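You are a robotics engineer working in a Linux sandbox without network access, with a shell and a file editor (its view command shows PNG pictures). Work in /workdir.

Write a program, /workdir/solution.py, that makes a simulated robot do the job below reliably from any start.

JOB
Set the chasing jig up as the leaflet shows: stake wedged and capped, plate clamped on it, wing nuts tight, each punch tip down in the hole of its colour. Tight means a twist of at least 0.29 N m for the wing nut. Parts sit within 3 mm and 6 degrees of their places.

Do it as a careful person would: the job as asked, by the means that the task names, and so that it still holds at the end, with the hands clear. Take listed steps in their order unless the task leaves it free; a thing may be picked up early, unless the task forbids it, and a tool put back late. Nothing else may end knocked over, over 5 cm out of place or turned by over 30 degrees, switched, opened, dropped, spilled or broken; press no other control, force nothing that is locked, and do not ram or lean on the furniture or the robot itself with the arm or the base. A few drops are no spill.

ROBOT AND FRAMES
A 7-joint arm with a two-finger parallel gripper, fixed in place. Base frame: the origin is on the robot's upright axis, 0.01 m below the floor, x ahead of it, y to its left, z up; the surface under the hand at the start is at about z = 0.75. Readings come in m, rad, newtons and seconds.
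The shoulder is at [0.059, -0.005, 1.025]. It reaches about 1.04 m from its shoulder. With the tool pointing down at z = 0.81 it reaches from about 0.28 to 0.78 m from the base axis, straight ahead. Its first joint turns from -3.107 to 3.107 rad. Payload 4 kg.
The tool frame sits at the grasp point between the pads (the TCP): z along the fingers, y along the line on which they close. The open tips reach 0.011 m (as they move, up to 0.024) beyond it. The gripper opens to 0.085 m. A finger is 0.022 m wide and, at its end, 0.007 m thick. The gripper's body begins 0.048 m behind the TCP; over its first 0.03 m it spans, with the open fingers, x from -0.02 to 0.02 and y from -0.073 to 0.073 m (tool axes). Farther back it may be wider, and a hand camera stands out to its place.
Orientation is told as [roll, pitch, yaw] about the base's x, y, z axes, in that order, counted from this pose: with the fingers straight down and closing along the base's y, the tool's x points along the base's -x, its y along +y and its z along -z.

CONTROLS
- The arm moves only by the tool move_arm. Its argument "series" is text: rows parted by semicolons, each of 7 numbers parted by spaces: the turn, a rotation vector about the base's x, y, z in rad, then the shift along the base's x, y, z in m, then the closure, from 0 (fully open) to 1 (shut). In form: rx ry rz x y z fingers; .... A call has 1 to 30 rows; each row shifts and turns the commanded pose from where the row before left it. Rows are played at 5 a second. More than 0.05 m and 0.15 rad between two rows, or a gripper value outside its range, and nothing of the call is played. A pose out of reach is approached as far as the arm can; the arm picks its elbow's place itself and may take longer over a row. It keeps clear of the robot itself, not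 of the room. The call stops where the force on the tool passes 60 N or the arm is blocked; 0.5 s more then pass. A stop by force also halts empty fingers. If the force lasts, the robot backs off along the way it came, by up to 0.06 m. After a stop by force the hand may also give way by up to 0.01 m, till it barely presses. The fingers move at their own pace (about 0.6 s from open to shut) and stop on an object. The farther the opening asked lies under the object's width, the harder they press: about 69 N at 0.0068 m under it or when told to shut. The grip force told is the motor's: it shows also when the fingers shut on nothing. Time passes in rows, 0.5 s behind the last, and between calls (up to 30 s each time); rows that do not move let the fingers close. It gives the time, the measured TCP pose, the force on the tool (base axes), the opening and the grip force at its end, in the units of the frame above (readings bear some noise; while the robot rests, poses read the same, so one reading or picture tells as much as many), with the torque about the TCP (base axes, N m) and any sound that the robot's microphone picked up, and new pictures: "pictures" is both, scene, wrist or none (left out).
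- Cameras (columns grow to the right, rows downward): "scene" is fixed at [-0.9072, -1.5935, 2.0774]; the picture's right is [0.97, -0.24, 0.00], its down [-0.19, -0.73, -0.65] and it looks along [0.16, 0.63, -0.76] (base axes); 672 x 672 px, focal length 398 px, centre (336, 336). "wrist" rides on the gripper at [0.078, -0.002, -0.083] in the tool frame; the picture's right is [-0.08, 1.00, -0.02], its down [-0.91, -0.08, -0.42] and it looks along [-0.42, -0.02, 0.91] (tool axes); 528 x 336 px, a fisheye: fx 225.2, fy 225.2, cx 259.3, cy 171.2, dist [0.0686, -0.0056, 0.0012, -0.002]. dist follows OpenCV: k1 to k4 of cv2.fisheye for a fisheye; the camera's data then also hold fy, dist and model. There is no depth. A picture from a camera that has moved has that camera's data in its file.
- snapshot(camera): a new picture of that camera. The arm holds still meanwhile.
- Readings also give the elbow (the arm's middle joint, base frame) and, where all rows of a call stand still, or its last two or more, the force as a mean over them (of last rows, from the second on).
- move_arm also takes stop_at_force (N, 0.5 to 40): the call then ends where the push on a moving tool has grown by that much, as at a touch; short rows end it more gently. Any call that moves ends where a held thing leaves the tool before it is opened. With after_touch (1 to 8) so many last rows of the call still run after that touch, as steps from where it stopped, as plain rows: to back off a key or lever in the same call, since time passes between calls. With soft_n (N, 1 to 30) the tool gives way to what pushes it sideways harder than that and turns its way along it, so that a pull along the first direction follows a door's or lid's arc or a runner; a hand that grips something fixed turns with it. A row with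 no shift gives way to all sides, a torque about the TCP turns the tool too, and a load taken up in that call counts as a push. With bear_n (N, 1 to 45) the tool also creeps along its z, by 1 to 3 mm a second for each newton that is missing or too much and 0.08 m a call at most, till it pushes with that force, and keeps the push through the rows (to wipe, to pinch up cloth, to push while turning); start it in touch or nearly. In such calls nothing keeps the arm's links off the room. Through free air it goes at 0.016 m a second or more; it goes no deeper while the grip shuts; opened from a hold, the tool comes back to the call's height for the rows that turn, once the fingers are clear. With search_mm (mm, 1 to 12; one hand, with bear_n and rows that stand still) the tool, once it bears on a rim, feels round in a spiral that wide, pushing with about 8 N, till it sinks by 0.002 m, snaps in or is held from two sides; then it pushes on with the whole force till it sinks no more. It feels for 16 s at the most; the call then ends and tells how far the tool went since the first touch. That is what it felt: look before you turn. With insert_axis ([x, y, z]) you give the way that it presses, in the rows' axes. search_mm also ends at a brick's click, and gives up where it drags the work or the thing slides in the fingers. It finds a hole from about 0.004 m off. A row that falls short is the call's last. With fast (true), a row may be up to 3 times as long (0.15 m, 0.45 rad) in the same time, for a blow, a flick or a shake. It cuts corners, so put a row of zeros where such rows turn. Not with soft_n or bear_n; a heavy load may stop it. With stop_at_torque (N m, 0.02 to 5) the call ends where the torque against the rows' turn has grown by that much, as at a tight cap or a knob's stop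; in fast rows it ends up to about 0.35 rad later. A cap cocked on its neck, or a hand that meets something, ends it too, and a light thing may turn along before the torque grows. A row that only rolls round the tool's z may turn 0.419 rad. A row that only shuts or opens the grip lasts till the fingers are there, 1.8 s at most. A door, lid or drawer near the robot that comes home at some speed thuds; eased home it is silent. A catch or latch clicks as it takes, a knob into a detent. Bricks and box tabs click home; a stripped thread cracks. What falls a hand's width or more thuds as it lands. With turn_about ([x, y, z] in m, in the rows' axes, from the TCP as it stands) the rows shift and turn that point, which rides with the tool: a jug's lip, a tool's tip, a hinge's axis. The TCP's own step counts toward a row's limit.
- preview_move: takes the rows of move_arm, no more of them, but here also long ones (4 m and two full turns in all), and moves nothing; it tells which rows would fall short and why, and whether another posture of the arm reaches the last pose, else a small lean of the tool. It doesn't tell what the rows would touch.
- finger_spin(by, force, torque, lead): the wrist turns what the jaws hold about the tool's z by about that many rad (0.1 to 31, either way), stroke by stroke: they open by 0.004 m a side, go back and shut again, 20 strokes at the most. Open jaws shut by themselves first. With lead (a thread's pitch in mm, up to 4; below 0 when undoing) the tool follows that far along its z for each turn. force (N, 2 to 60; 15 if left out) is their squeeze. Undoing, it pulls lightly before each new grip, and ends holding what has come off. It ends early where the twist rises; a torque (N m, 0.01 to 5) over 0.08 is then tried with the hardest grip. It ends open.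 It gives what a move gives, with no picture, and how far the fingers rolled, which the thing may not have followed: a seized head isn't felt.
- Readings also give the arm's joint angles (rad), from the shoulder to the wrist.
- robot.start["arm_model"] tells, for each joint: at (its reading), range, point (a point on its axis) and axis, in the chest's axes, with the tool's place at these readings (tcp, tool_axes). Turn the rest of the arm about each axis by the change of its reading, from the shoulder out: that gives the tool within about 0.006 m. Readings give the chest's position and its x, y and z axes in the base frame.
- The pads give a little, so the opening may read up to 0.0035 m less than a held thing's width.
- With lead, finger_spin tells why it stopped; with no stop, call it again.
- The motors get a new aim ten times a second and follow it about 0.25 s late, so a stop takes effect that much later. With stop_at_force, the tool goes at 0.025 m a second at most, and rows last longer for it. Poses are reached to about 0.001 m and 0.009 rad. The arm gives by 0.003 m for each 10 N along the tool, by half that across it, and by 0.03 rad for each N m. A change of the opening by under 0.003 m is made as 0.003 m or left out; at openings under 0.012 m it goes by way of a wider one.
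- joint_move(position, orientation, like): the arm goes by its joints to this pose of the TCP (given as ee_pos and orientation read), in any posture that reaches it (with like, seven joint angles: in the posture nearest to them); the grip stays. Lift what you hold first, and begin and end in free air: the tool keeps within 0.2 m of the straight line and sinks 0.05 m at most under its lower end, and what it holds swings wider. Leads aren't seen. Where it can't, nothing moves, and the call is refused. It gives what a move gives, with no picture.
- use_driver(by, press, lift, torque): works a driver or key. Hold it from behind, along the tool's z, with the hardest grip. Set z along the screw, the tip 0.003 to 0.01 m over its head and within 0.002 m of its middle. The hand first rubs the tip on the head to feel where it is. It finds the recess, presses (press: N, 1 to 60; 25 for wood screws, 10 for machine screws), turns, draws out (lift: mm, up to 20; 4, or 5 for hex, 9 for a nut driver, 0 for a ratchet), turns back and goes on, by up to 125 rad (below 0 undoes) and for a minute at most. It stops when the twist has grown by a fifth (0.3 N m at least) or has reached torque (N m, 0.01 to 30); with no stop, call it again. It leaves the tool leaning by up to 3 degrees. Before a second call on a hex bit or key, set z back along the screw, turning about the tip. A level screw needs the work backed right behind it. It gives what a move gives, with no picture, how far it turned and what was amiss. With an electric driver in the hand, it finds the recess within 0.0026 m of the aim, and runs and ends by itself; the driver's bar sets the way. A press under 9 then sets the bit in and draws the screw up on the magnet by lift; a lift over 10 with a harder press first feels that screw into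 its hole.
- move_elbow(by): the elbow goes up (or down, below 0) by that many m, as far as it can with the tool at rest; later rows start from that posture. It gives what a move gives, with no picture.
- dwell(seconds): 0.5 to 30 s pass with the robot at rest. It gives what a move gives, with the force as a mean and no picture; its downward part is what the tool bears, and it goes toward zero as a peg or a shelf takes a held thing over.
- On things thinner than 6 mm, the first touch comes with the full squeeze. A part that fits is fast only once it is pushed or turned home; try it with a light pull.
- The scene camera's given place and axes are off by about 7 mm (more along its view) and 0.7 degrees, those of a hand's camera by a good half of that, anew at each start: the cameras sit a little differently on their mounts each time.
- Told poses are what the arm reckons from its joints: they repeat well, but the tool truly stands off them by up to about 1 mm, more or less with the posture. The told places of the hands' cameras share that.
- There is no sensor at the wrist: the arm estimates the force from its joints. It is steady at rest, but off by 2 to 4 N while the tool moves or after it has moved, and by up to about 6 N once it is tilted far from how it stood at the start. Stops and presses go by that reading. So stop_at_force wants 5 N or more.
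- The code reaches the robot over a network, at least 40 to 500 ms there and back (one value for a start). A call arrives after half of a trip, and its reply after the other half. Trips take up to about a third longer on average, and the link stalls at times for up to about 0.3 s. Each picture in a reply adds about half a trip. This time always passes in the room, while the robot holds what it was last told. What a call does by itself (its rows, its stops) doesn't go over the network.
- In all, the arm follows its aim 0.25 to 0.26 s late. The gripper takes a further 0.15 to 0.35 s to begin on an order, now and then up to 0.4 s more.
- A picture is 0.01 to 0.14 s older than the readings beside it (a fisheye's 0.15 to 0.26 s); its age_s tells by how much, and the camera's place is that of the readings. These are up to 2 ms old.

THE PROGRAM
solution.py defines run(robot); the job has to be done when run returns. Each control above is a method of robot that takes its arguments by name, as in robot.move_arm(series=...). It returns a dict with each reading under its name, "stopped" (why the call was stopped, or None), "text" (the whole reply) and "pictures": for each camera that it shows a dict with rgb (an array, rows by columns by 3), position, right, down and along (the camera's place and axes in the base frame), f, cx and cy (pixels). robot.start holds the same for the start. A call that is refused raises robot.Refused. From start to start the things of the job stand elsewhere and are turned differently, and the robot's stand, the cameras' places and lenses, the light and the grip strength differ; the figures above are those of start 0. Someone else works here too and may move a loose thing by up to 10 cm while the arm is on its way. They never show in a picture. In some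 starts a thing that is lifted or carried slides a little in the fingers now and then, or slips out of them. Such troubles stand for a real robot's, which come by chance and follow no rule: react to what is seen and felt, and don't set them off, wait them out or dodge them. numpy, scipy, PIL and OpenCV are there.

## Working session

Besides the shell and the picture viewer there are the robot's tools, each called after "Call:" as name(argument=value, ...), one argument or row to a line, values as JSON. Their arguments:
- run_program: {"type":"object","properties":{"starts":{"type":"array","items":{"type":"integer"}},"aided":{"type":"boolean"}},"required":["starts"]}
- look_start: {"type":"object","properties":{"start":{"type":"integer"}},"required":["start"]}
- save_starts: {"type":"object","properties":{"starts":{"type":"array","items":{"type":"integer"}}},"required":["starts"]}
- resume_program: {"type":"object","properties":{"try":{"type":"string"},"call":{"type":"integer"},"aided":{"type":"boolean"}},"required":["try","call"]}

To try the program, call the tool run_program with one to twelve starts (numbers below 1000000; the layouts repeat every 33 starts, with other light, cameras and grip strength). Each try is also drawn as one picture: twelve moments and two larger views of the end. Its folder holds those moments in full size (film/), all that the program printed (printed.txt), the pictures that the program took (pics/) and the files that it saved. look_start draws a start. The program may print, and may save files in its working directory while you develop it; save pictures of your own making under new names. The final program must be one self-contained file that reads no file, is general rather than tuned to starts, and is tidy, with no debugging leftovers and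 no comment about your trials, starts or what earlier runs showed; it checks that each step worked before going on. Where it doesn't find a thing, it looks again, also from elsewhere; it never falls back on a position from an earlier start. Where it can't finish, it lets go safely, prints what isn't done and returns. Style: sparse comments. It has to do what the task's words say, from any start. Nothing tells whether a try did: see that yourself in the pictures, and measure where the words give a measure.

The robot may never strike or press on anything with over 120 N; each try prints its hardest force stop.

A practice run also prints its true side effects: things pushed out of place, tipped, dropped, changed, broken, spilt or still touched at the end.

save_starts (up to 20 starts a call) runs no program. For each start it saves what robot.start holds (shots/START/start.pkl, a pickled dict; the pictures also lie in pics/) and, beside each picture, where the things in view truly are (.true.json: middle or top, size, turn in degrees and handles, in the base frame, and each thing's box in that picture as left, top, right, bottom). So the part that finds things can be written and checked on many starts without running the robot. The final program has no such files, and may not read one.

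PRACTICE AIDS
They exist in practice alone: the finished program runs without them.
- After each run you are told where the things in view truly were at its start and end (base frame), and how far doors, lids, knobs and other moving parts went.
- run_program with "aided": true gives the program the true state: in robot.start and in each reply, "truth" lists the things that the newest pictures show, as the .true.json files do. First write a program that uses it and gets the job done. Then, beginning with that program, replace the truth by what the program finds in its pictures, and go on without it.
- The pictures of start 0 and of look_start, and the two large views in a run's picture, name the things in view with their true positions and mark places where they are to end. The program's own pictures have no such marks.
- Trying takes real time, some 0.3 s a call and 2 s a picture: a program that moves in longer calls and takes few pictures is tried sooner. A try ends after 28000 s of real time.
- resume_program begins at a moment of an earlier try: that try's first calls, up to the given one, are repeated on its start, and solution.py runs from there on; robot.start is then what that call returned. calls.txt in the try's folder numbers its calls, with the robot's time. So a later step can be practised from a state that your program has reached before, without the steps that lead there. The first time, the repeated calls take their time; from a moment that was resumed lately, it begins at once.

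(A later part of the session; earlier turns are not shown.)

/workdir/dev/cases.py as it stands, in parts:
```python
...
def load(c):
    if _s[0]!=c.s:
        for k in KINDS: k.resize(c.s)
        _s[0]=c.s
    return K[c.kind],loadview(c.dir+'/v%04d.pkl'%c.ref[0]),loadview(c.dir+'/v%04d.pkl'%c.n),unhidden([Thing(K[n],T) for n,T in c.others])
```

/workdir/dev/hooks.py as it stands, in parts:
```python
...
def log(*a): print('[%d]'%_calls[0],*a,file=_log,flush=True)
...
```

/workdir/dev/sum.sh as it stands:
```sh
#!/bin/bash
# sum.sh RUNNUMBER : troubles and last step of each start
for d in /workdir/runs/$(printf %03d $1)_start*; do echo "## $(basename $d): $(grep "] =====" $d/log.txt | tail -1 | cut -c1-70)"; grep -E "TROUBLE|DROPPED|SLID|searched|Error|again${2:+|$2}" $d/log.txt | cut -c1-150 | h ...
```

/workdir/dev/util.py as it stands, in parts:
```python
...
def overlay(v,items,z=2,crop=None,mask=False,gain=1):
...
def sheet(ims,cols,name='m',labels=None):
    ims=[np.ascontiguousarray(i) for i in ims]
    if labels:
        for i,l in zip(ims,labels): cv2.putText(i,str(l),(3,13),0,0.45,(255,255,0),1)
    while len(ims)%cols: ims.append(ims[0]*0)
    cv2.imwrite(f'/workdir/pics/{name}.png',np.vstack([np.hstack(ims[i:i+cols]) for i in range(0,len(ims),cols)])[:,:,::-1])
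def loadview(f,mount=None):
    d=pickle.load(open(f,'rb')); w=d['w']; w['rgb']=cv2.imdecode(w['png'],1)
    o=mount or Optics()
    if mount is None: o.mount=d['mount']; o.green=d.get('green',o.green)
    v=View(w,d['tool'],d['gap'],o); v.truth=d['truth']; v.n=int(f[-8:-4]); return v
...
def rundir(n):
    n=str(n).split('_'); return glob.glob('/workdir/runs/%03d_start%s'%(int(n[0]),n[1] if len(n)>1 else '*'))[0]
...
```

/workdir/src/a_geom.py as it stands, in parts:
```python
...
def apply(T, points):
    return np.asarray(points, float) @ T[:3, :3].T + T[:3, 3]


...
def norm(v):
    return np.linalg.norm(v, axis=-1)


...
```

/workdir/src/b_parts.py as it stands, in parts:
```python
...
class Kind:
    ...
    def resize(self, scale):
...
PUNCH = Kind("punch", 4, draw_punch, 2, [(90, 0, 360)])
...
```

Call:
run_program(
  starts=[52,54,39,44,40,41],
  aided=true,
)

```text
start 52: the program ran to its end; ended at 1544 s after 797 calls; force stops 0; side effects: none; picture: runs/036_start52/film.png
truly, at the start (base frame, m): round steel stake middle [0.674, 0.299, 0.789], turned 32.0 degrees; pale wedge middle [0.353, 0.658, 0.76], turned -40.0 degrees; leather cap middle [0.237, 0.702, 0.759], turned 24.0 degrees; fish scale plate middle [0.392, 0.469, 0.759], turned -36.0 degrees; clamp dog middle [0.724, -0.058, 0.755], turned -163.0 degrees; clamp dog middle [0.679, 0.033, 0.755], turned -71.0 degrees; clamp dog middle [0.469, -0.032, 0.755], turned -25.0 degrees; red banded punch middle [0.61, -0.162, 0.806], turned -128.0 degrees; yellow banded punch middle [0.587, -0.075, 0.806], turned 128.0 degrees; green banded punch middle [0.575, -0.031, 0.806], turned 41.0 degrees; blue banded punch middle [0.598, -0.118, 0.806], turned -157.0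 degrees; wing nut middle [0.372, 0.064, 0.758], turned 100.0 degrees; wing nut middle [0.511, -0.232, 0.758], turned 12.0 degrees; wing nut middle [0.741, -0.209, 0.758], turned -146.0 degrees
truly, at the end (base frame, m): pale wedge middle [0.461, 0.225, 0.807], turned -79.0 degrees; fish scale plate middle [0.48, 0.229, 0.878], turned 109.0 degrees; clamp dog middle [0.448, 0.136, 0.893], turned -110.0 degrees; clamp dog middle [0.577, 0.248, 0.893], turned 10.0 degrees; clamp dog middle [0.416, 0.305, 0.893], turned 130.0 degrees; red banded punch middle [0.457, 0.055, 0.825], turned -151.0 degrees; yellow banded punch middle [0.504, 0.064, 0.825], turned -158.0 degrees; green banded punch middle [0.551, 0.072, 0.825], turned 158.0 degrees; blue banded punch middle [0.597, 0.081, 0.825], turned -28.0 degrees; wing nut middle [0.578, 0.247, 0.909], turned -80.0 degrees; wing nut middle [0.415, 0.306, 0.909], turned -61.0 degrees; wing nut middle [0.446, 0.135, 0.909], turned 76.0 degrees; stake keeper middle [0.596, 0.484, 0.77], turned -31.0 degrees
The chasing jig is set up.

start 54: the program ran to its end; ended at 2820 s after 1205 calls; force stops 0; side effects: none; picture: runs/036_start54/film.png
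truly, at the start (base frame, m): round steel stake middle [0.501, 0.601, 0.786], turned 58.0 degrees; pale wedge middle [0.523, 0.698, 0.756], turned 104.0 degrees; leather cap middle [0.318, 0.663, 0.755], turned 33.0 degrees; fish scale plate middle [0.349, 0.482, 0.755], turned 19.0 degrees; clamp dog middle [0.549, -0.131, 0.751], turned 12.0 degrees; clamp dog middle [0.759, -0.219, 0.751], turned -145.0 degrees; clamp dog middle [0.544, -0.216, 0.751], turned 164.0 degrees; red banded punch middle [0.669, -0.109, 0.804], turned 29.0 degrees; yellow banded punch middle [0.631, -0.024, 0.804], turned -74.0 degrees; green banded punch middle [0.612, 0.019, 0.804], turned 128.0 degrees; blue banded punch middle [0.65, -0.066, 0.804], turned 71.0 degrees; wing nut middle [0.469, -0.004, 0.754], turned 134.0 degrees; wing nut middle [0.348, 0.182, 0.754], turned 160.0 degrees; wing nut middle [0.744, 0.047, 0.754], turned -20.0 degrees; punch stand middle [0.64, -0.045, 0.773], turned -66.0 degrees
truly, at the end (base frame, m): pale wedge middle [0.475, 0.252, 0.805], turned -76.0 degrees; fish scale plate middle [0.493, 0.257, 0.878], turned 167.0 degrees; clamp dog middle [0.595, 0.282, 0.894], turned 13.0 degrees; clamp dog middle [0.467, 0.158, 0.894], turned -106.0 degrees; clamp dog middle [0.424, 0.331, 0.894], turned 134.0 degrees; red banded punch middle [0.482, 0.076, 0.823], turned 4.0 degrees; yellow banded punch middle [0.53, 0.087, 0.823], turned -7.0 degrees; green banded punch middle [0.577, 0.1, 0.823], turned -107.0 degrees; blue banded punch middle [0.624, 0.111, 0.823], turned -152.0 degrees; wing nut middle [0.423, 0.332, 0.91], turned -53.0 degrees; wing nut middle [0.595, 0.281, 0.91], turned -69.0 degrees; wing nut middle [0.466, 0.157, 0.91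], turned -92.0 degrees; leaflet middle [0.784, 0.357, 0.884], turned -82.0 degrees; stake keeper middle [0.579, 0.515, 0.767], turned -84.0 degrees; punch stand middle [0.64, -0.046, 0.773], turned -66.0 degrees
The chasing jig is set up.

start 39: the program ran to its end; ended at 2430 s after 1159 calls; force stops 0; side effects: none; picture: runs/036_start39/film.png
truly, at the start (base frame, m): round steel stake middle [0.58, 0.653, 0.774], turned -74.0 degrees; pale wedge middle [0.252, 0.717, 0.747], turned 116.0 degrees; leather cap middle [0.655, 0.295, 0.746], turned 89.0 degrees; fish scale plate middle [0.337, 0.498, 0.746], turned 169.0 degrees; clamp dog middle [0.426, 0.006, 0.742], turned -93.0 degrees; clamp dog middle [0.631, -0.127, 0.742], turned 88.0 degrees; green banded punch middle [0.695, 0.094, 0.79], turned 66.0 degrees; blue banded punch middle [0.7, 0.135, 0.79], turned 91.0 degrees; wing nut middle [0.302, 0.187, 0.745], turned -73.0 degrees; wing nut middle [0.511, -0.173, 0.745], turned 62.0 degrees
truly, at the end (base frame, m): pale wedge middle [0.448, 0.26, 0.79], turned -79.0 degrees; fish scale plate middle [0.466, 0.263, 0.857], turned -45.0 degrees; clamp dog middle [0.556, 0.282, 0.871], turned 12.0 degrees; clamp dog middle [0.404, 0.333, 0.871], turned 131.0 degrees; clamp dog middle [0.436, 0.176, 0.871], turned -109.0 degrees; red banded punch middle [0.447, 0.101, 0.807], turned -98.0 degrees; yellow banded punch middle [0.692, 0.048, 0.789], turned -53.0 degrees; green banded punch middle [0.696, 0.088, 0.79], turned 66.0 degrees; blue banded punch middle [0.7, 0.13, 0.79], turned 92.0 degrees; wing nut middle [0.557, 0.282, 0.885], turned -5.0 degrees; wing nut middle [0.404, 0.333, 0.885], turned 8.0 degrees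; wing nut middle [0.436, 0.175, 0.885], turned 173.0 degrees; stake keeper middle [0.597, 0.51, 0.756], turned -71.0 degrees; leaflet middle [0.816, 0.387, 0.869], turned -77.0 degrees; punch stand middle [0.694, 0.067, 0.762], turned -96.0 degrees
Stopped because the punch did not go in. Not done: rack punch 2, rack punch 3, rack punch 4.

start 44: the program ran to its end; ended at 1468 s after 760 calls; force stops 0; side effects: none; picture: runs/036_start44/film.png
truly, at the start (base frame, m): round steel stake middle [0.424, 0.573, 0.784], turned 105.0 degrees; pale wedge middle [0.28, 0.529, 0.756], turned -61.0 degrees; leather cap middle [0.174, 0.572, 0.754], turned 23.0 degrees; fish scale plate middle [0.281, 0.399, 0.755], turned -49.0 degrees; clamp dog middle [0.469, -0.127, 0.75], turned 68.0 degrees; clamp dog middle [0.374, -0.088, 0.75], turned 9.0 degrees; clamp dog middle [0.328, -0.271, 0.75], turned -63.0 degrees; red banded punch middle [0.598, -0.149, 0.801], turned -173.0 degrees; yellow banded punch middle [0.608, -0.193, 0.801], turned -83.0 degrees; green banded punch middle [0.619, -0.236, 0.801], turned -144.0 degrees; blue banded punch middle [0.587, -0.105, 0.801], turned -74.0 degrees; wing nut middle [0.271, -0.044, 0.753], turned 97.0 degrees; wing nut middle [0.531, -0.039, 0.753], turned 156.0 degrees; wing nut middle [0.442, -0.273, 0.753], turned -112.0 degrees
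truly, at the end (base frame, m): pale wedge middle [0.382, 0.159, 0.802], turned -77.0 degrees; fish scale plate middle [0.401, 0.163, 0.874], turned 114.0 degrees; clamp dog middle [0.335, 0.235, 0.889], turned 133.0 degrees; clamp dog middle [0.498, 0.185, 0.889], turned 13.0 degrees; clamp dog middle [0.371, 0.067, 0.889], turned -107.0 degrees; red banded punch middle [0.385, -0.012, 0.82], turned 169.0 degrees; yellow banded punch middle [0.432, -0.002, 0.82], turned -126.0 degrees; green banded punch middle [0.478, 0.009, 0.82], turned -6.0 degrees; blue banded punch middle [0.525, 0.019, 0.82], turned 60.0 degrees; wing nut middle [0.333, 0.236, 0.905], turned -77.0 degrees; wing nut middle [0.499, 0.185, 0.905], turned 73.0 degrees; wing nut middle [0.371, 0.067, 0.905], turned -104.0 degrees; stake keeper middle [0.484, 0.409, 0.766], turned -28.0 degrees
The chasing jig is set up.

start 40: the program ran to its end; ended at 1421 s after 733 calls; force stops 0; side effects: none; picture: runs/036_start40/film.png
truly, at the start (base frame, m): round steel stake middle [0.347, 0.692, 0.774], turned -51.0 degrees; pale wedge middle [0.054, 0.598, 0.745], turned 134.0 degrees; leather cap middle [0.146, 0.696, 0.744], turned -23.0 degrees; fish scale plate middle [0.196, 0.46, 0.744], turned -21.0 degrees; clamp dog middle [0.225, 0.251, 0.739], turned 96.0 degrees; clamp dog middle [0.5, 0.058, 0.739], turned 14.0 degrees; clamp dog middle [0.546, -0.19, 0.739], turned -116.0 degrees; red banded punch middle [0.663, 0.033, 0.792], turned -158.0 degrees; yellow banded punch middle [0.691, -0.004, 0.792], turned 76.0 degrees; green banded punch middle [0.608, 0.107, 0.792], turned 170.0 degrees; blue banded punch middle [0.635, 0.07, 0.792], turned 178.0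 degrees; wing nut middle [0.388, -0.001, 0.742], turned 148.0 degrees; wing nut middle [0.338, 0.094, 0.742], turned 141.0 degrees; wing nut middle [0.681, -0.076, 0.742], turned 32.0 degrees
truly, at the end (base frame, m): pale wedge middle [0.35, 0.287, 0.793], turned -54.0 degrees; fish scale plate middle [0.366, 0.298, 0.865], turned 152.0 degrees; clamp dog middle [0.448, 0.357, 0.881], turned 35.0 degrees; clamp dog middle [0.273, 0.341, 0.881], turned 155.0 degrees; clamp dog middle [0.376, 0.198, 0.881], turned -85.0 degrees; red banded punch middle [0.42, 0.128, 0.811], turned -176.0 degrees; yellow banded punch middle [0.46, 0.156, 0.811], turned -135.0 degrees; green banded punch middle [0.499, 0.183, 0.811], turned 126.0 degrees; blue banded punch middle [0.54, 0.212, 0.811], turned -49.0 degrees; wing nut middle [0.272, 0.341, 0.897], turned -133.0 degrees; wing nut middle [0.45, 0.358, 0.897], turned -148.0 degrees; wing nut middle [0.376, 0.196, 0.897], turned -166.0 degrees; leaflet middle [0.627, 0.46, 0.868], turned -45.0 degrees; stake keeper middle [0.313, 0.582, 0.755], turned -52.0 degrees
The chasing jig is set up.

start 41: the program ran to its end; ended at 1347 s after 714 calls; force stops 0; side effects: none; picture: runs/036_start41/film.png
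truly, at the start (base frame, m): round steel stake middle [0.283, 0.226, 0.772], turned -94.0 degrees; pale wedge middle [0.509, 0.592, 0.744], turned -3.0 degrees; leather cap middle [0.583, 0.648, 0.743], turned 75.0 degrees; fish scale plate middle [0.344, 0.503, 0.743], turned 35.0 degrees; clamp dog middle [0.556, -0.326, 0.738], turned -169.0 degrees; clamp dog middle [0.666, -0.019, 0.738], turned -145.0 degrees; clamp dog middle [0.331, -0.012, 0.738], turned 78.0 degrees; red banded punch middle [0.476, -0.171, 0.789], turned 156.0 degrees; yellow banded punch middle [0.48, -0.127, 0.789], turned -130.0 degrees; green banded punch middle [0.483, -0.083, 0.789], turned 173.0 degrees; blue banded punch middle [0.472, -0.216, 0.789], turned -48.0 degrees; wing nut middle [0.575, -0.133, 0.741], turned 96.0 degrees; wing nut middle [0.455, -0.3, 0.741], turned 170.0 degrees; wing nut middle [0.589, -0.189, 0.741], turned -21.0 degrees; stake keeper middle [0.578, 0.436, 0.754], turned -72.0 degrees
truly, at the end (base frame, m): pale wedge middle [0.421, 0.186, 0.79], turned -86.0 degrees; fish scale plate middle [0.439, 0.188, 0.86], turned 8.0 degrees; clamp dog middle [0.396, 0.099, 0.875], turned -117.0 degrees; clamp dog middle [0.536, 0.193, 0.875], turned 4.0 degrees; clamp dog middle [0.386, 0.268, 0.875], turned 123.0 degrees; red banded punch middle [0.397, 0.018, 0.807], turned 150.0 degrees; yellow banded punch middle [0.443, 0.023, 0.807], turned -47.0 degrees; green banded punch middle [0.489, 0.024, 0.807], turned -59.0 degrees; blue banded punch middle [0.537, 0.027, 0.807], turned 97.0 degrees; wing nut middle [0.538, 0.193, 0.891], turned -122.0 degrees; wing nut middle [0.395, 0.098, 0.891], turned -115.0 degrees; wing nut middle [0.384, 0.27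, 0.891], turned -99.0 degrees; stake keeper middle [0.578, 0.436, 0.754], turned -72.0 degrees; punch stand middle [0.478, -0.149, 0.76], turned -95.0 degrees; leaflet middle [0.763, 0.276, 0.869], turned -89.0 degrees
The chasing jig is set up.
```

```bash
cd /workdir; dev/sum.sh 36 "REFUSED|no way|dragged|touch" 20; cat > dev/ends.py <<'E'
import sys,glob,re,numpy as np
for d in sorted(glob.glob('/workdir/runs/%03d_start*'%int(sys.argv[1]))):
    L=[l for l in open(d+'/log.txt') if ' END ' in l and 'err' in l]
    E=[(l.split('END ')[1].split(' |')[0],np.array(re.search(r'err \[([^]]*)\]',l).group(1).split(),float)) for l in L]
    if not E: continue
    m=np.median([e for _,e in E],0)
    print(d[-12:],len(E),'common',m,[(n,(e-m).round(1).tolist()) for n,e in E if np.linalg.norm(e-m)>1.6])
E
python3 dev/ends.py 36
```

```text
## 036_start39: [1156] ===== end t 2424.8
[54] REFUSED, then True [ 0.82  1.05  0.04  0.52 -0.32  1.1  -2.56] [ 0.73  0.84 -0.    1.01  0.25  1.75  0.49]
[203] no way True stopped in row 1: the held thing left the tool; the commanded pose is now the measured one
[203] TROUBLE the way was not free
[204] DROPPED dog at [0.4261 0.0055 0.0304] from [0.4259 0.0038]
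[204] TROUBLE the dog is not where it was
[224]    SLID | err [ 0.2 -0.7  0.4] yaw 0.2 tilt 3 
[246]    SLID | err [ 0.9 -0.4  1. ] yaw 0.5 tilt 1 
[268] no way True the held thing left the tool; the commanded pose is now the measured one
[268] TROUBLE the way was not free
[269] DROPPED wing nut at [ 0.5528 -0.0182  0.0596] from [0.5836 0.0918]
[269] TROUBLE the wing nut is not where it was
[663]    SLID | err [-4.5 -0.8 -3.6] yaw -42.4 tilt 0 yel
[669] searched 43.3 [ 2.4 -0.3 43.3] [-0.2  0.3  0.4]
[677] searched 43.5 [ 3.3 -0.2 43.5] [1.2 1.5 0.7]
[685] searched 43.4 [ 3.1 -0.7 43.4] [-0.4  1.7  0.3]
[686] TROUBLE the punch did not go in
[698] searched -2.5 [ 2.7  2.4 -2.5] [-0.8  0.7 -1.2]
[724] searched 47.7 [ 2.9  0.4 47.7] [0.  0.6 0.6]
[732] searched 47.6 [ 4.   0.7 47.6] [-0.1  1.9  0.4]
[740] searched 47.5 [ 3.3 -0.2 47.5] [0.4 1.4 0.8]
## 036_start40: [730] ===== end t 1416.2
[296] touch -1.8 [0.3 1.  0.6]
[303] REFUSED, then True [-0.76  1.09 -0.16  1.46 -0.75  1.32  2.55] [-0.47  0.78  0.    1.7  -0.65  0.92 -0.88]
[449] searched -2.8 [-0.1  0.8 -2.8] [-0.2  0.2 -2.1]
## 036_start41: [711] ===== end t 1341.3
[259] searched -1.9 [-0.5  0.9 -1.9] [0.  0.5 2.6]
[505] touch -2.6 [0.8 0.6 2.1]
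## 036_start44: [757] ===== end t 1462.8
[107] TROUBLE the cap is not where it was
[286] touch -2.7 [ 0.1 -0.3  2.2]
## 036_start52: [794] ===== end t 1538.4
[72] TROUBLE the wedge is not where it was
[272] touch -1.7 [-0.8 -0.9  1.2]
[506] TROUBLE the wing nut is not tight
[675] TROUBLE the wing nut is not tight
## 036_start54: [1201] ===== end t 2812.5
[67] TROUBLE the wedge is not where it was
[340] touch -2.0 [-1.4  0.7  0.8]
[426] TROUBLE the wing nut is not tight
[838]    SLID | err [-7.2  1.4 -4.7] yaw -44.2 tilt 0 blu
[844] searched 48.0 [ 3.1  0.4 48. ] [ 0.6 -2.2 -0.4]
[852] searched 47.8 [ 2.7  1.1 47.8] [ 2.  -1.2 -1. ]
[860] searched 47.0 [ 4.4  0.3 47. ] [-0.5 -1.2 -0.6]
[861] TROUBLE the punch did not go in
[866]    SLID | err [ 0.4  1.3 -0.9] yaw 43.2 tilt 11 blu
[893] searched 52.9 [ 1.6  2.2 52.9] [ 0.6 -1.  -1. ]
[901] searched 53.0 [ 3.6  0.8 53. ] [-0.3 -0.1 -1.6]
[909] searched 52.9 [ 3.6  0.3 52.9] [-0.2 -1.9 -1.2]
[910] TROUBLE the punch did not go in
[921] searched -0.6 [ 1.   1.1 -0.6] [ 0.8 -1.   1.7]
[945] searched 53.3 [ 3.5  0.4 53.3] [ 0.2 -1.5 -1.2]
[953] searched 53.4 [ 3.5  1.7 53.4] [ 0.  -2.1 -1. ]
[961] searched 53.3 [ 2.6  0.9 53.3] [ 0.3 -0.9 -0.6]
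[962] TROUBLE the punch did not go in
[994] searched 53.0 [ 3.  -0.9 53. ] [ 0.1 -0.3 -1.1]
[1002] searched 53.1 [ 1.8 -0.5 53.1] [-0.4 -0.9 -0.1]
/036_start39 11 common [ 0.2 -0.7 -0.1] [('wing nut', [-0.4, -0.4, 2.1])]
/036_start40 14 common [-0.2  -0.1  -0.65] [('punch', [-1.6, -0.1, -0.5])]
/036_start41 12 common [-0.55 -0.35 -0.3 ] []
/036_start44 13 common [-0.3 -0.3  0.5] [('dog', [-1.5, 1.3, 0.3]), ('wing nut', [0.6, 0.6, 1.5]), ('wing nut', [-0.2, 1.3, 1.0])]
/036_start52 13 common [-0.5 -0.1 -0.4] []
/036_start54 13 common [-0.9 -0.6 -0.7] []
```

```bash
cd /workdir && sed -n '/===== 17/,$p' runs/036_start39/log.txt | cut -c1-170 | head -70
```

```text
[621] ===== 17 rack punch 1 t 1196.8 cpu 67
[624] punch 0.98 0 | err [-0.  -0.6 -0.6] yaw 3.6 tilt 0 red
[624] plan punch 0.0
[629] hover punch 0.86 [ 0.6 -0.   0. ] | err [ 0.6 -0.7 -0.6] yaw 4.1 tilt 0 red
[632] gripped punch 0.9 73.7 lean 0
[633] ref [-0.8 -0.   0. ] | err [ 0.  -0.9 -1.6] yaw 3.6 tilt 0 red
[639] reseat punch 0.82 0.88 [0.1 0.7 0.2] [-0.  -1.2  0. ] | err [ 0.5 -0.3 -1.6] yaw 3.6 tilt 0 red gap 0.0
[639] jig shift [ 0.  -0.2  0. ] 0.85
[642] pressed -0.7 [ 0.2 -0.2 -0.7] [0.3 1.5 4.8]
[645] confirm punch 0.67 [0.  0.3 0. ] | err [ 0.4 -0.6 -0.8] yaw 4.2 tilt 0 red
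[645] ===== 18 rack punch 2 t 1232.5 cpu 68
[649] punch 1.03 1 | err [ 0.3 -1.4 -0.6] yaw -42.6 tilt 0 yel
[649] plan punch 0.0
[654] hover punch 0.83 [0.1 0.1 0. ] | err [ 0.4 -1.3 -0.6] yaw -41.8 tilt 0 yel
[657] gripped punch 0.9 74.2 lean 0
[658] ref [-0.3 -0.1 -0. ] | err [ 0.4 -1.1 -0.8] yaw -42.6 tilt 0 yel
[663] reseat punch 0.89 1.36 [-4.4  0.5 -3.9] [ 0.1 -6.4 -0. ] | err [-0.  -1.2  0.3] yaw -42.5 tilt 0 yel gap 0.0
[663]    SLID | err [-4.5 -0.8 -3.6] yaw -42.4 tilt 0 yel
[663] jig shift [ 0.  -0.1  0. ] 0.9
[667] pressed 43.7 [ 0.3  0.1 43.7] [-0.3  1.7  0.5]
[669] searched 43.3 [ 2.4 -0.3 43.3] [-0.2  0.3  0.4]
[671] reseat punch 1.2 1.34 [ 3.  -0.1  3.2] [0.1 5.7 0. ] | err [-3.5 -0.8 -5. ] yaw -42.3 tilt 7 yel gap 0.0
[671] jig shift [0.  0.1 0. ] 0.92
[675] pressed 43.6 [ 0.1 -0.6 43.6] [0.6 0.5 0.8]
[677] searched 43.5 [ 3.3 -0.2 43.5] [1.2 1.5 0.7]
[679] reseat punch 1.19 1.31 [ 3.  -0.1  3.6] [0.1 5.6 0. ] | err [-4.   0.2 -4.7] yaw -41.8 tilt 6 yel gap 0.0
[679] jig shift [0.1 0.1 0. ] 0.91
[683] pressed 43.4 [ 1.7 -0.5 43.4] [1.9 1.3 0.5]
[685] searched 43.4 [ 3.1 -0.7 43.4] [-0.4  1.7  0.3]
[686] TROUBLE the punch did not go in
[692] reseat punch 1.31 1.54 [-1.1 -2.5  3.4] [-0.   5.4 -0. ] | err [ 1.5  2.4 -4.8] yaw -40.6 tilt 7 yel gap 0.0
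[692] jig shift [0. 0. 0.] 0.0
[696] pressed 39.4 [ 0.5 -0.4 39.4] [0.3 1.4 0.5]
[698] searched -2.5 [ 2.7  2.4 -2.5] [-0.8  0.7 -1.2]
[704] punch 1.06 1 | err [1.4 2.4 0.5] yaw -37.5 tilt 7 yel
[704] plan punch 0.0
[709] hover punch 0.75 [0.1 0.9 0. ] | err [1.5 3.3 0.5] yaw -37.7 tilt 7 yel
[712] gripped punch 0.9 73.4 lean 0
[713] ref [-0.4  0.  -0. ] | err [1.8 3.4 0.3] yaw -38.5 tilt 6 yel
[718] reseat punch 1.48 1.47 [-0.5 -0.  -1.7] [-0.1  0.3  0. ] | err [-4.5  0.1  0.1] yaw -39.7 tilt 7 yel gap -0.4
[718] jig shift [0.1 0.2 0. ] 0.89
[722] pressed 47.6 [ 0.7  0.1 47.6] [ 0.4  1.2 -0.3]
[724] searched 47.7 [ 2.9  0.4 47.7] [0.  0.6 0.6]
[726] reseat punch 1.38 1.36 [ 0.   0.  -0.4] [-0.   0.2  0. ] | err [-4.2 -0.1 -0.3] yaw -40.9 tilt 7 yel gap -0.4
[726] jig shift [-0.1  0.2  0. ] 0.83
[730] pressed 47.8 [ 1.   0.7 47.8] [1.8 0.5 0.9]
[732] searched 47.6 [ 4.   0.7 47.6] [-0.1  1.9  0.4]
[734] reseat punch 1.39 1.46 [-0.5  0.1 -1.7] [0.  0.2 0. ] | err [-4.1 -0.2 -0.3] yaw -41.7 tilt 7 yel gap -0.4
[734] jig shift [0.1 0.  0. ] 0.85
[738] pressed 47.7 [-0.5  0.  47.7] [ 0.7  1.8 -0.4]
[740] searched 47.5 [ 3.3 -0.2 47.5] [0.4 1.4 0.8]
[741] TROUBLE the punch did not go in
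[746] reseat punch 1.38 1.39 [-0.1  0.2 -0.8] [-0.1  0.6  0. ] | err [ 1.3  3.2 -0.4] yaw -42.7 tilt 7 yel gap -0.4
[746] jig shift [0. 0. 0.] 0.0
[749] pressed -0.2 [ 0.8 -0.1 -0.2] [-0.1  1.8  2.7]
[755] punch 0.99 1 | err [0.8 3.  0.5] yaw -42.1 tilt 8 yel
[755] plan punch 0.0
[760] hover punch 0.81 [0.  0.8 0. ] | err [0.8 3.8 0.5] yaw -41.0 tilt 8 yel
[763] gripped punch 0.5 73.5 lean 0
[764] ref [-0.2  0.1 -0. ] | err [0.8 3.7 0.5] yaw -43.1 tilt 8 yel
[769] reseat punch 1.41 1.44 [-0.3  0.2 -1.8] [0.1 0.3 0. ] | err [-5.1 -1.1 -0. ] yaw -43.4 tilt 8 yel gap 0.0
[769] jig shift [0.1 0.2 0. ] 0.87
[773] pressed 47.8 [ 1.3 -0.1 47.8] [0.6 0.9 0.9]
[775] searched 47.7 [ 3.6 -0.2 47.7] [0.8 2.3 0.3]
[777] reseat punch 1.33 1.26 [-0.2  0.4 -1.2] [0.2 0.1 0. ] | err [-5.3 -1.5  0.1] yaw -44.2 tilt 8 yel gap 0.0
[777] jig shift [0.3 0.2 0. ] 0.84
[781] pressed 47.7 [ 0.2 -0.9 47.7] [-0.3  0.8  0.2]
[783] searched 47.8 [ 3.5 -0.5 47.8] [-0.5  0.5  0.9]
[785] reseat punch 1.29 1.26 [-0.2  0.3 -0.2] [ 0.1 -0.2  0. ] | err [-5.3 -1.  -0.4] yaw -43.8 tilt 8 yel gap 0.0
[785] jig shift [0.1 0.2 0. ] 0.82
```

```bash
cd /workdir && sed -n '/===== 20/,$p' runs/036_start54/log.txt | grep -v "jig shift" | cut -c1-170 | head -48; sed -n '/===== 20/,$p' runs/036_start54/log.txt | grep -v "jig shift\|END" | cut -c1-170 | tail -12
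```

```text
[821] ===== 20 rack punch 4 t 1802.4 cpu 110
[825] punch 1.02 3 | err [-0.3 -0.9 -0.6] yaw -44.6 tilt 0 blu
[825] plan punch 0.0
[829] hover punch 0.93 [-0.1  0.3  0. ] | err [-0.4 -0.6 -0.6] yaw 42.9 tilt 0 blu
[832] gripped punch 1.1 61.4 lean 0
[833] ref [-0.3  0.  -0. ] | err [-0.1  0.5 -0.6] yaw -44.7 tilt 0 blu
[838] reseat punch 0.93 1.3 [-6.6  1.5 -4.2] [-0.3 -9.5 -0. ] | err [-0.6 -0.  -0.5] yaw -44.4 tilt 0 blu gap 0.0
[838]    SLID | err [-7.2  1.4 -4.7] yaw -44.2 tilt 0 blu
[842] pressed 47.8 [ 0.7  0.8 47.8] [-0.3 -2.7 -0.8]
[844] searched 48.0 [ 3.1  0.4 48. ] [ 0.6 -2.2 -0.4]
[846] reseat punch 1.0 1.14 [ 4.7 -1.3  5.1] [ 0.1  8.2 -0.1] | err [-6.1  0.5 -5.9] yaw 44.5 tilt 10 blu gap 0.0
[850] pressed 47.6 [-0.5  1.4 47.6] [ 0.8 -2.1  0.2]
[852] searched 47.8 [ 2.7  1.1 47.8] [ 2.  -1.2 -1. ]
[854] reseat punch 1.0 1.18 [ 5.  -1.3  5.3] [ 0.1  8.5 -0. ] | err [-6.8  1.3 -6.1] yaw 43.8 tilt 10 blu gap 0.0
[858] pressed 47.4 [ 0.6  0.1 47.4] [ 0.1 -2.1 -3. ]
[860] searched 47.0 [ 4.4  0.3 47. ] [-0.5 -1.2 -0.6]
[861] TROUBLE the punch did not go in
[866] reseat punch 0.85 1.22 [-3.9 -3.7  5.6] [ 0.2  9.1 -0. ] | err [ 4.3  5.  -6.5] yaw 43.0 tilt 11 blu gap 0.0
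[866]    SLID | err [ 0.4  1.3 -0.9] yaw 43.2 tilt 11 blu
[869] pressed 0.4 [-0.1 -0.1  0.4] [-0.3 -0.6  4.1]
[874] punch 1.03 3 | err [ 1.2  1.8 -0.6] yaw 39.6 tilt 5 blu
[874] plan punch 0.0
[878] hover punch 0.98 [1.1 0.4 0. ] | err [ 2.3  2.3 -0.6] yaw 42.2 tilt 5 blu
[881] gripped punch 0.7 61.5 lean 0
[882] ref [-0.3 -0.  -0. ] | err [ 2.5  1.5 -0.8] yaw 39.6 tilt 5 blu
[887] reseat punch 1.28 1.34 [-0.4  0.  -0.4] [-0.1 -0.2  0. ] | err [-3.2  0.3 -0.6] yaw 38.6 tilt 5 blu gap 0.0
[891] pressed 53.0 [ 0.6 -0.  53. ] [ 1.1 -1.5 -1.2]
[893] searched 52.9 [ 1.6  2.2 52.9] [ 0.6 -1.  -1. ]
[895] reseat punch 1.44 1.48 [ 0.8 -0.  -0.1] [ 0.1  1.1 -0. ] | err [-4.9  0.2 -0.3] yaw 33.6 tilt 7 blu gap -0.4
[899] pressed 52.9 [ 0.1  0.8 52.9] [ 0.5 -0.5 -0.5]
[901] searched 53.0 [ 3.6  0.8 53. ] [-0.3 -0.1 -1.6]
[903] reseat punch 1.47 1.53 [-0.1  0.2 -0.9] [0.1 1.  0. ] | err [-4.9  1.  -1.2] yaw 32.8 tilt 7 blu gap -0.4
[907] pressed 52.9 [ 0.4 -0.2 52.9] [ 0.8 -1.5 -1.2]
[909] searched 52.9 [ 3.6  0.3 52.9] [-0.2 -1.9 -1.2]
[910] TROUBLE the punch did not go in
[915] reseat punch 1.34 1.43 [-0.7 -0.4 -0.3] [-0.1  1.5 -0. ] | err [ 2.8  2.9 -1. ] yaw 32.6 tilt 7 blu gap -0.4
[919] pressed 47.6 [-0.7  1.5 47.6] [ 0.2  1.  -0.1]
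[921] searched -0.6 [ 1.   1.1 -0.6] [ 0.8 -1.   1.7]
[926] punch 1.04 3 | err [ 2.6  3.1 -0.6] yaw 34.8 tilt 7 blu
[926] plan punch 0.0
[930] hover punch 0.97 [0.2 0.7 0. ] | err [ 2.8  3.8 -0.6] yaw 35.7 tilt 7 blu
[933] gripped punch 0.7 62.1 lean 0
[934] ref [ 0.  -0.1  0. ] | err [ 3.9  2.4 -0.6] yaw 33.8 tilt 7 blu
[939] reseat punch 1.34 1.34 [-0.1 -0.2 -0.2] [-0.2  0.7 -0. ] | err [-5.1  1.5  0. ] yaw 33.9 tilt 7 blu gap -0.4
[943] pressed 53.6 [ 1.5 -0.1 53.6] [-0.6 -0.7 -1.1]
[945] searched 53.3 [ 3.5  0.4 53.3] [ 0.2 -1.5 -1.2]
[947] reseat punch 1.25 1.3 [ 0.1 -0.3  1.1] [-0.1  0.2 -0. ] | err [-4.2  1.  -0.5] yaw 33.0 tilt 7 blu gap -0.4
[951] pressed 53.5 [ 1.2  0.3 53.5] [ 0.3 -0.7  0.2]
[1170] plan punch 0.0
[1174] hover punch 0.98 [0.7 0.6 0. ] | err [ 3.3  1.9 -0.5] yaw 41.2 tilt 6 blu
[1177] gripped punch 0.3 61.6 lean 1
[1178] ref [-0.1  0.2  0. ] | err [ 2.9  1.8 -0.7] yaw 44.3 tilt 6 blu
[1183] reseat punch 1.38 1.26 [ 0.  -0.1  0.3] [-0.1  0.   0. ] | err [-3.3  1.  -0. ] yaw 44.6 tilt 6 blu gap 0.0
[1187] pressed 53.3 [ 0.1 -0.3 53.3] [-1.  -1.  -1.9]
[1189] searched 53.3 [ 2.   2.1 53.3] [-0.1 -0.9 -1.7]
[1191] reseat punch 1.46 1.46 [-0.2 -0.3  0.2] [-0.3  0.3  0. ] | err [-3.7  1.1 -0.4] yaw 44.5 tilt 6 blu gap 0.0
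[1195] pressed 53.2 [-0.5 -0.2 53.2] [ 0.4 -0.5 -0.7]
[1197] searched 0.5 [-1.7 -0.1  0.5] [-0.9 -0.4  3.2]
[1200] confirm punch 0.89 [-2.   0.6  0. ] | err [-0.5 -0.8 -0.9] yaw -44.3 tilt 4 blu
[1201] ===== end t 2812.5
```

```bash
cd /workdir && cat > /tmp/a.py <<'E'
exec(open('/workdir/dev/util.py').read())
ims=[];L=[]
for r,n in (('36_39',639),('36_39',663),('36_39',718),('36_54',838),('36_54',887),('36_39',746)):
    v=loadview(rundir(r)+'/v%04d.pkl'%n); c=pickle.load(open(rundir(r)+'/c%04d.pkl'%n,'rb')); PUNCH.resize(c['s']); T=v.tool@c['ref'][1]
    ims.append(overlay(v,[(PUNCH.shape,T,1)],5,crop=(apply(T,PUNCH.middle),50),gain=1.2)); L.append(n)
sheet(ims,3,labels=L)
E
python3 /tmp/a.py
```

```text
(no output)
```

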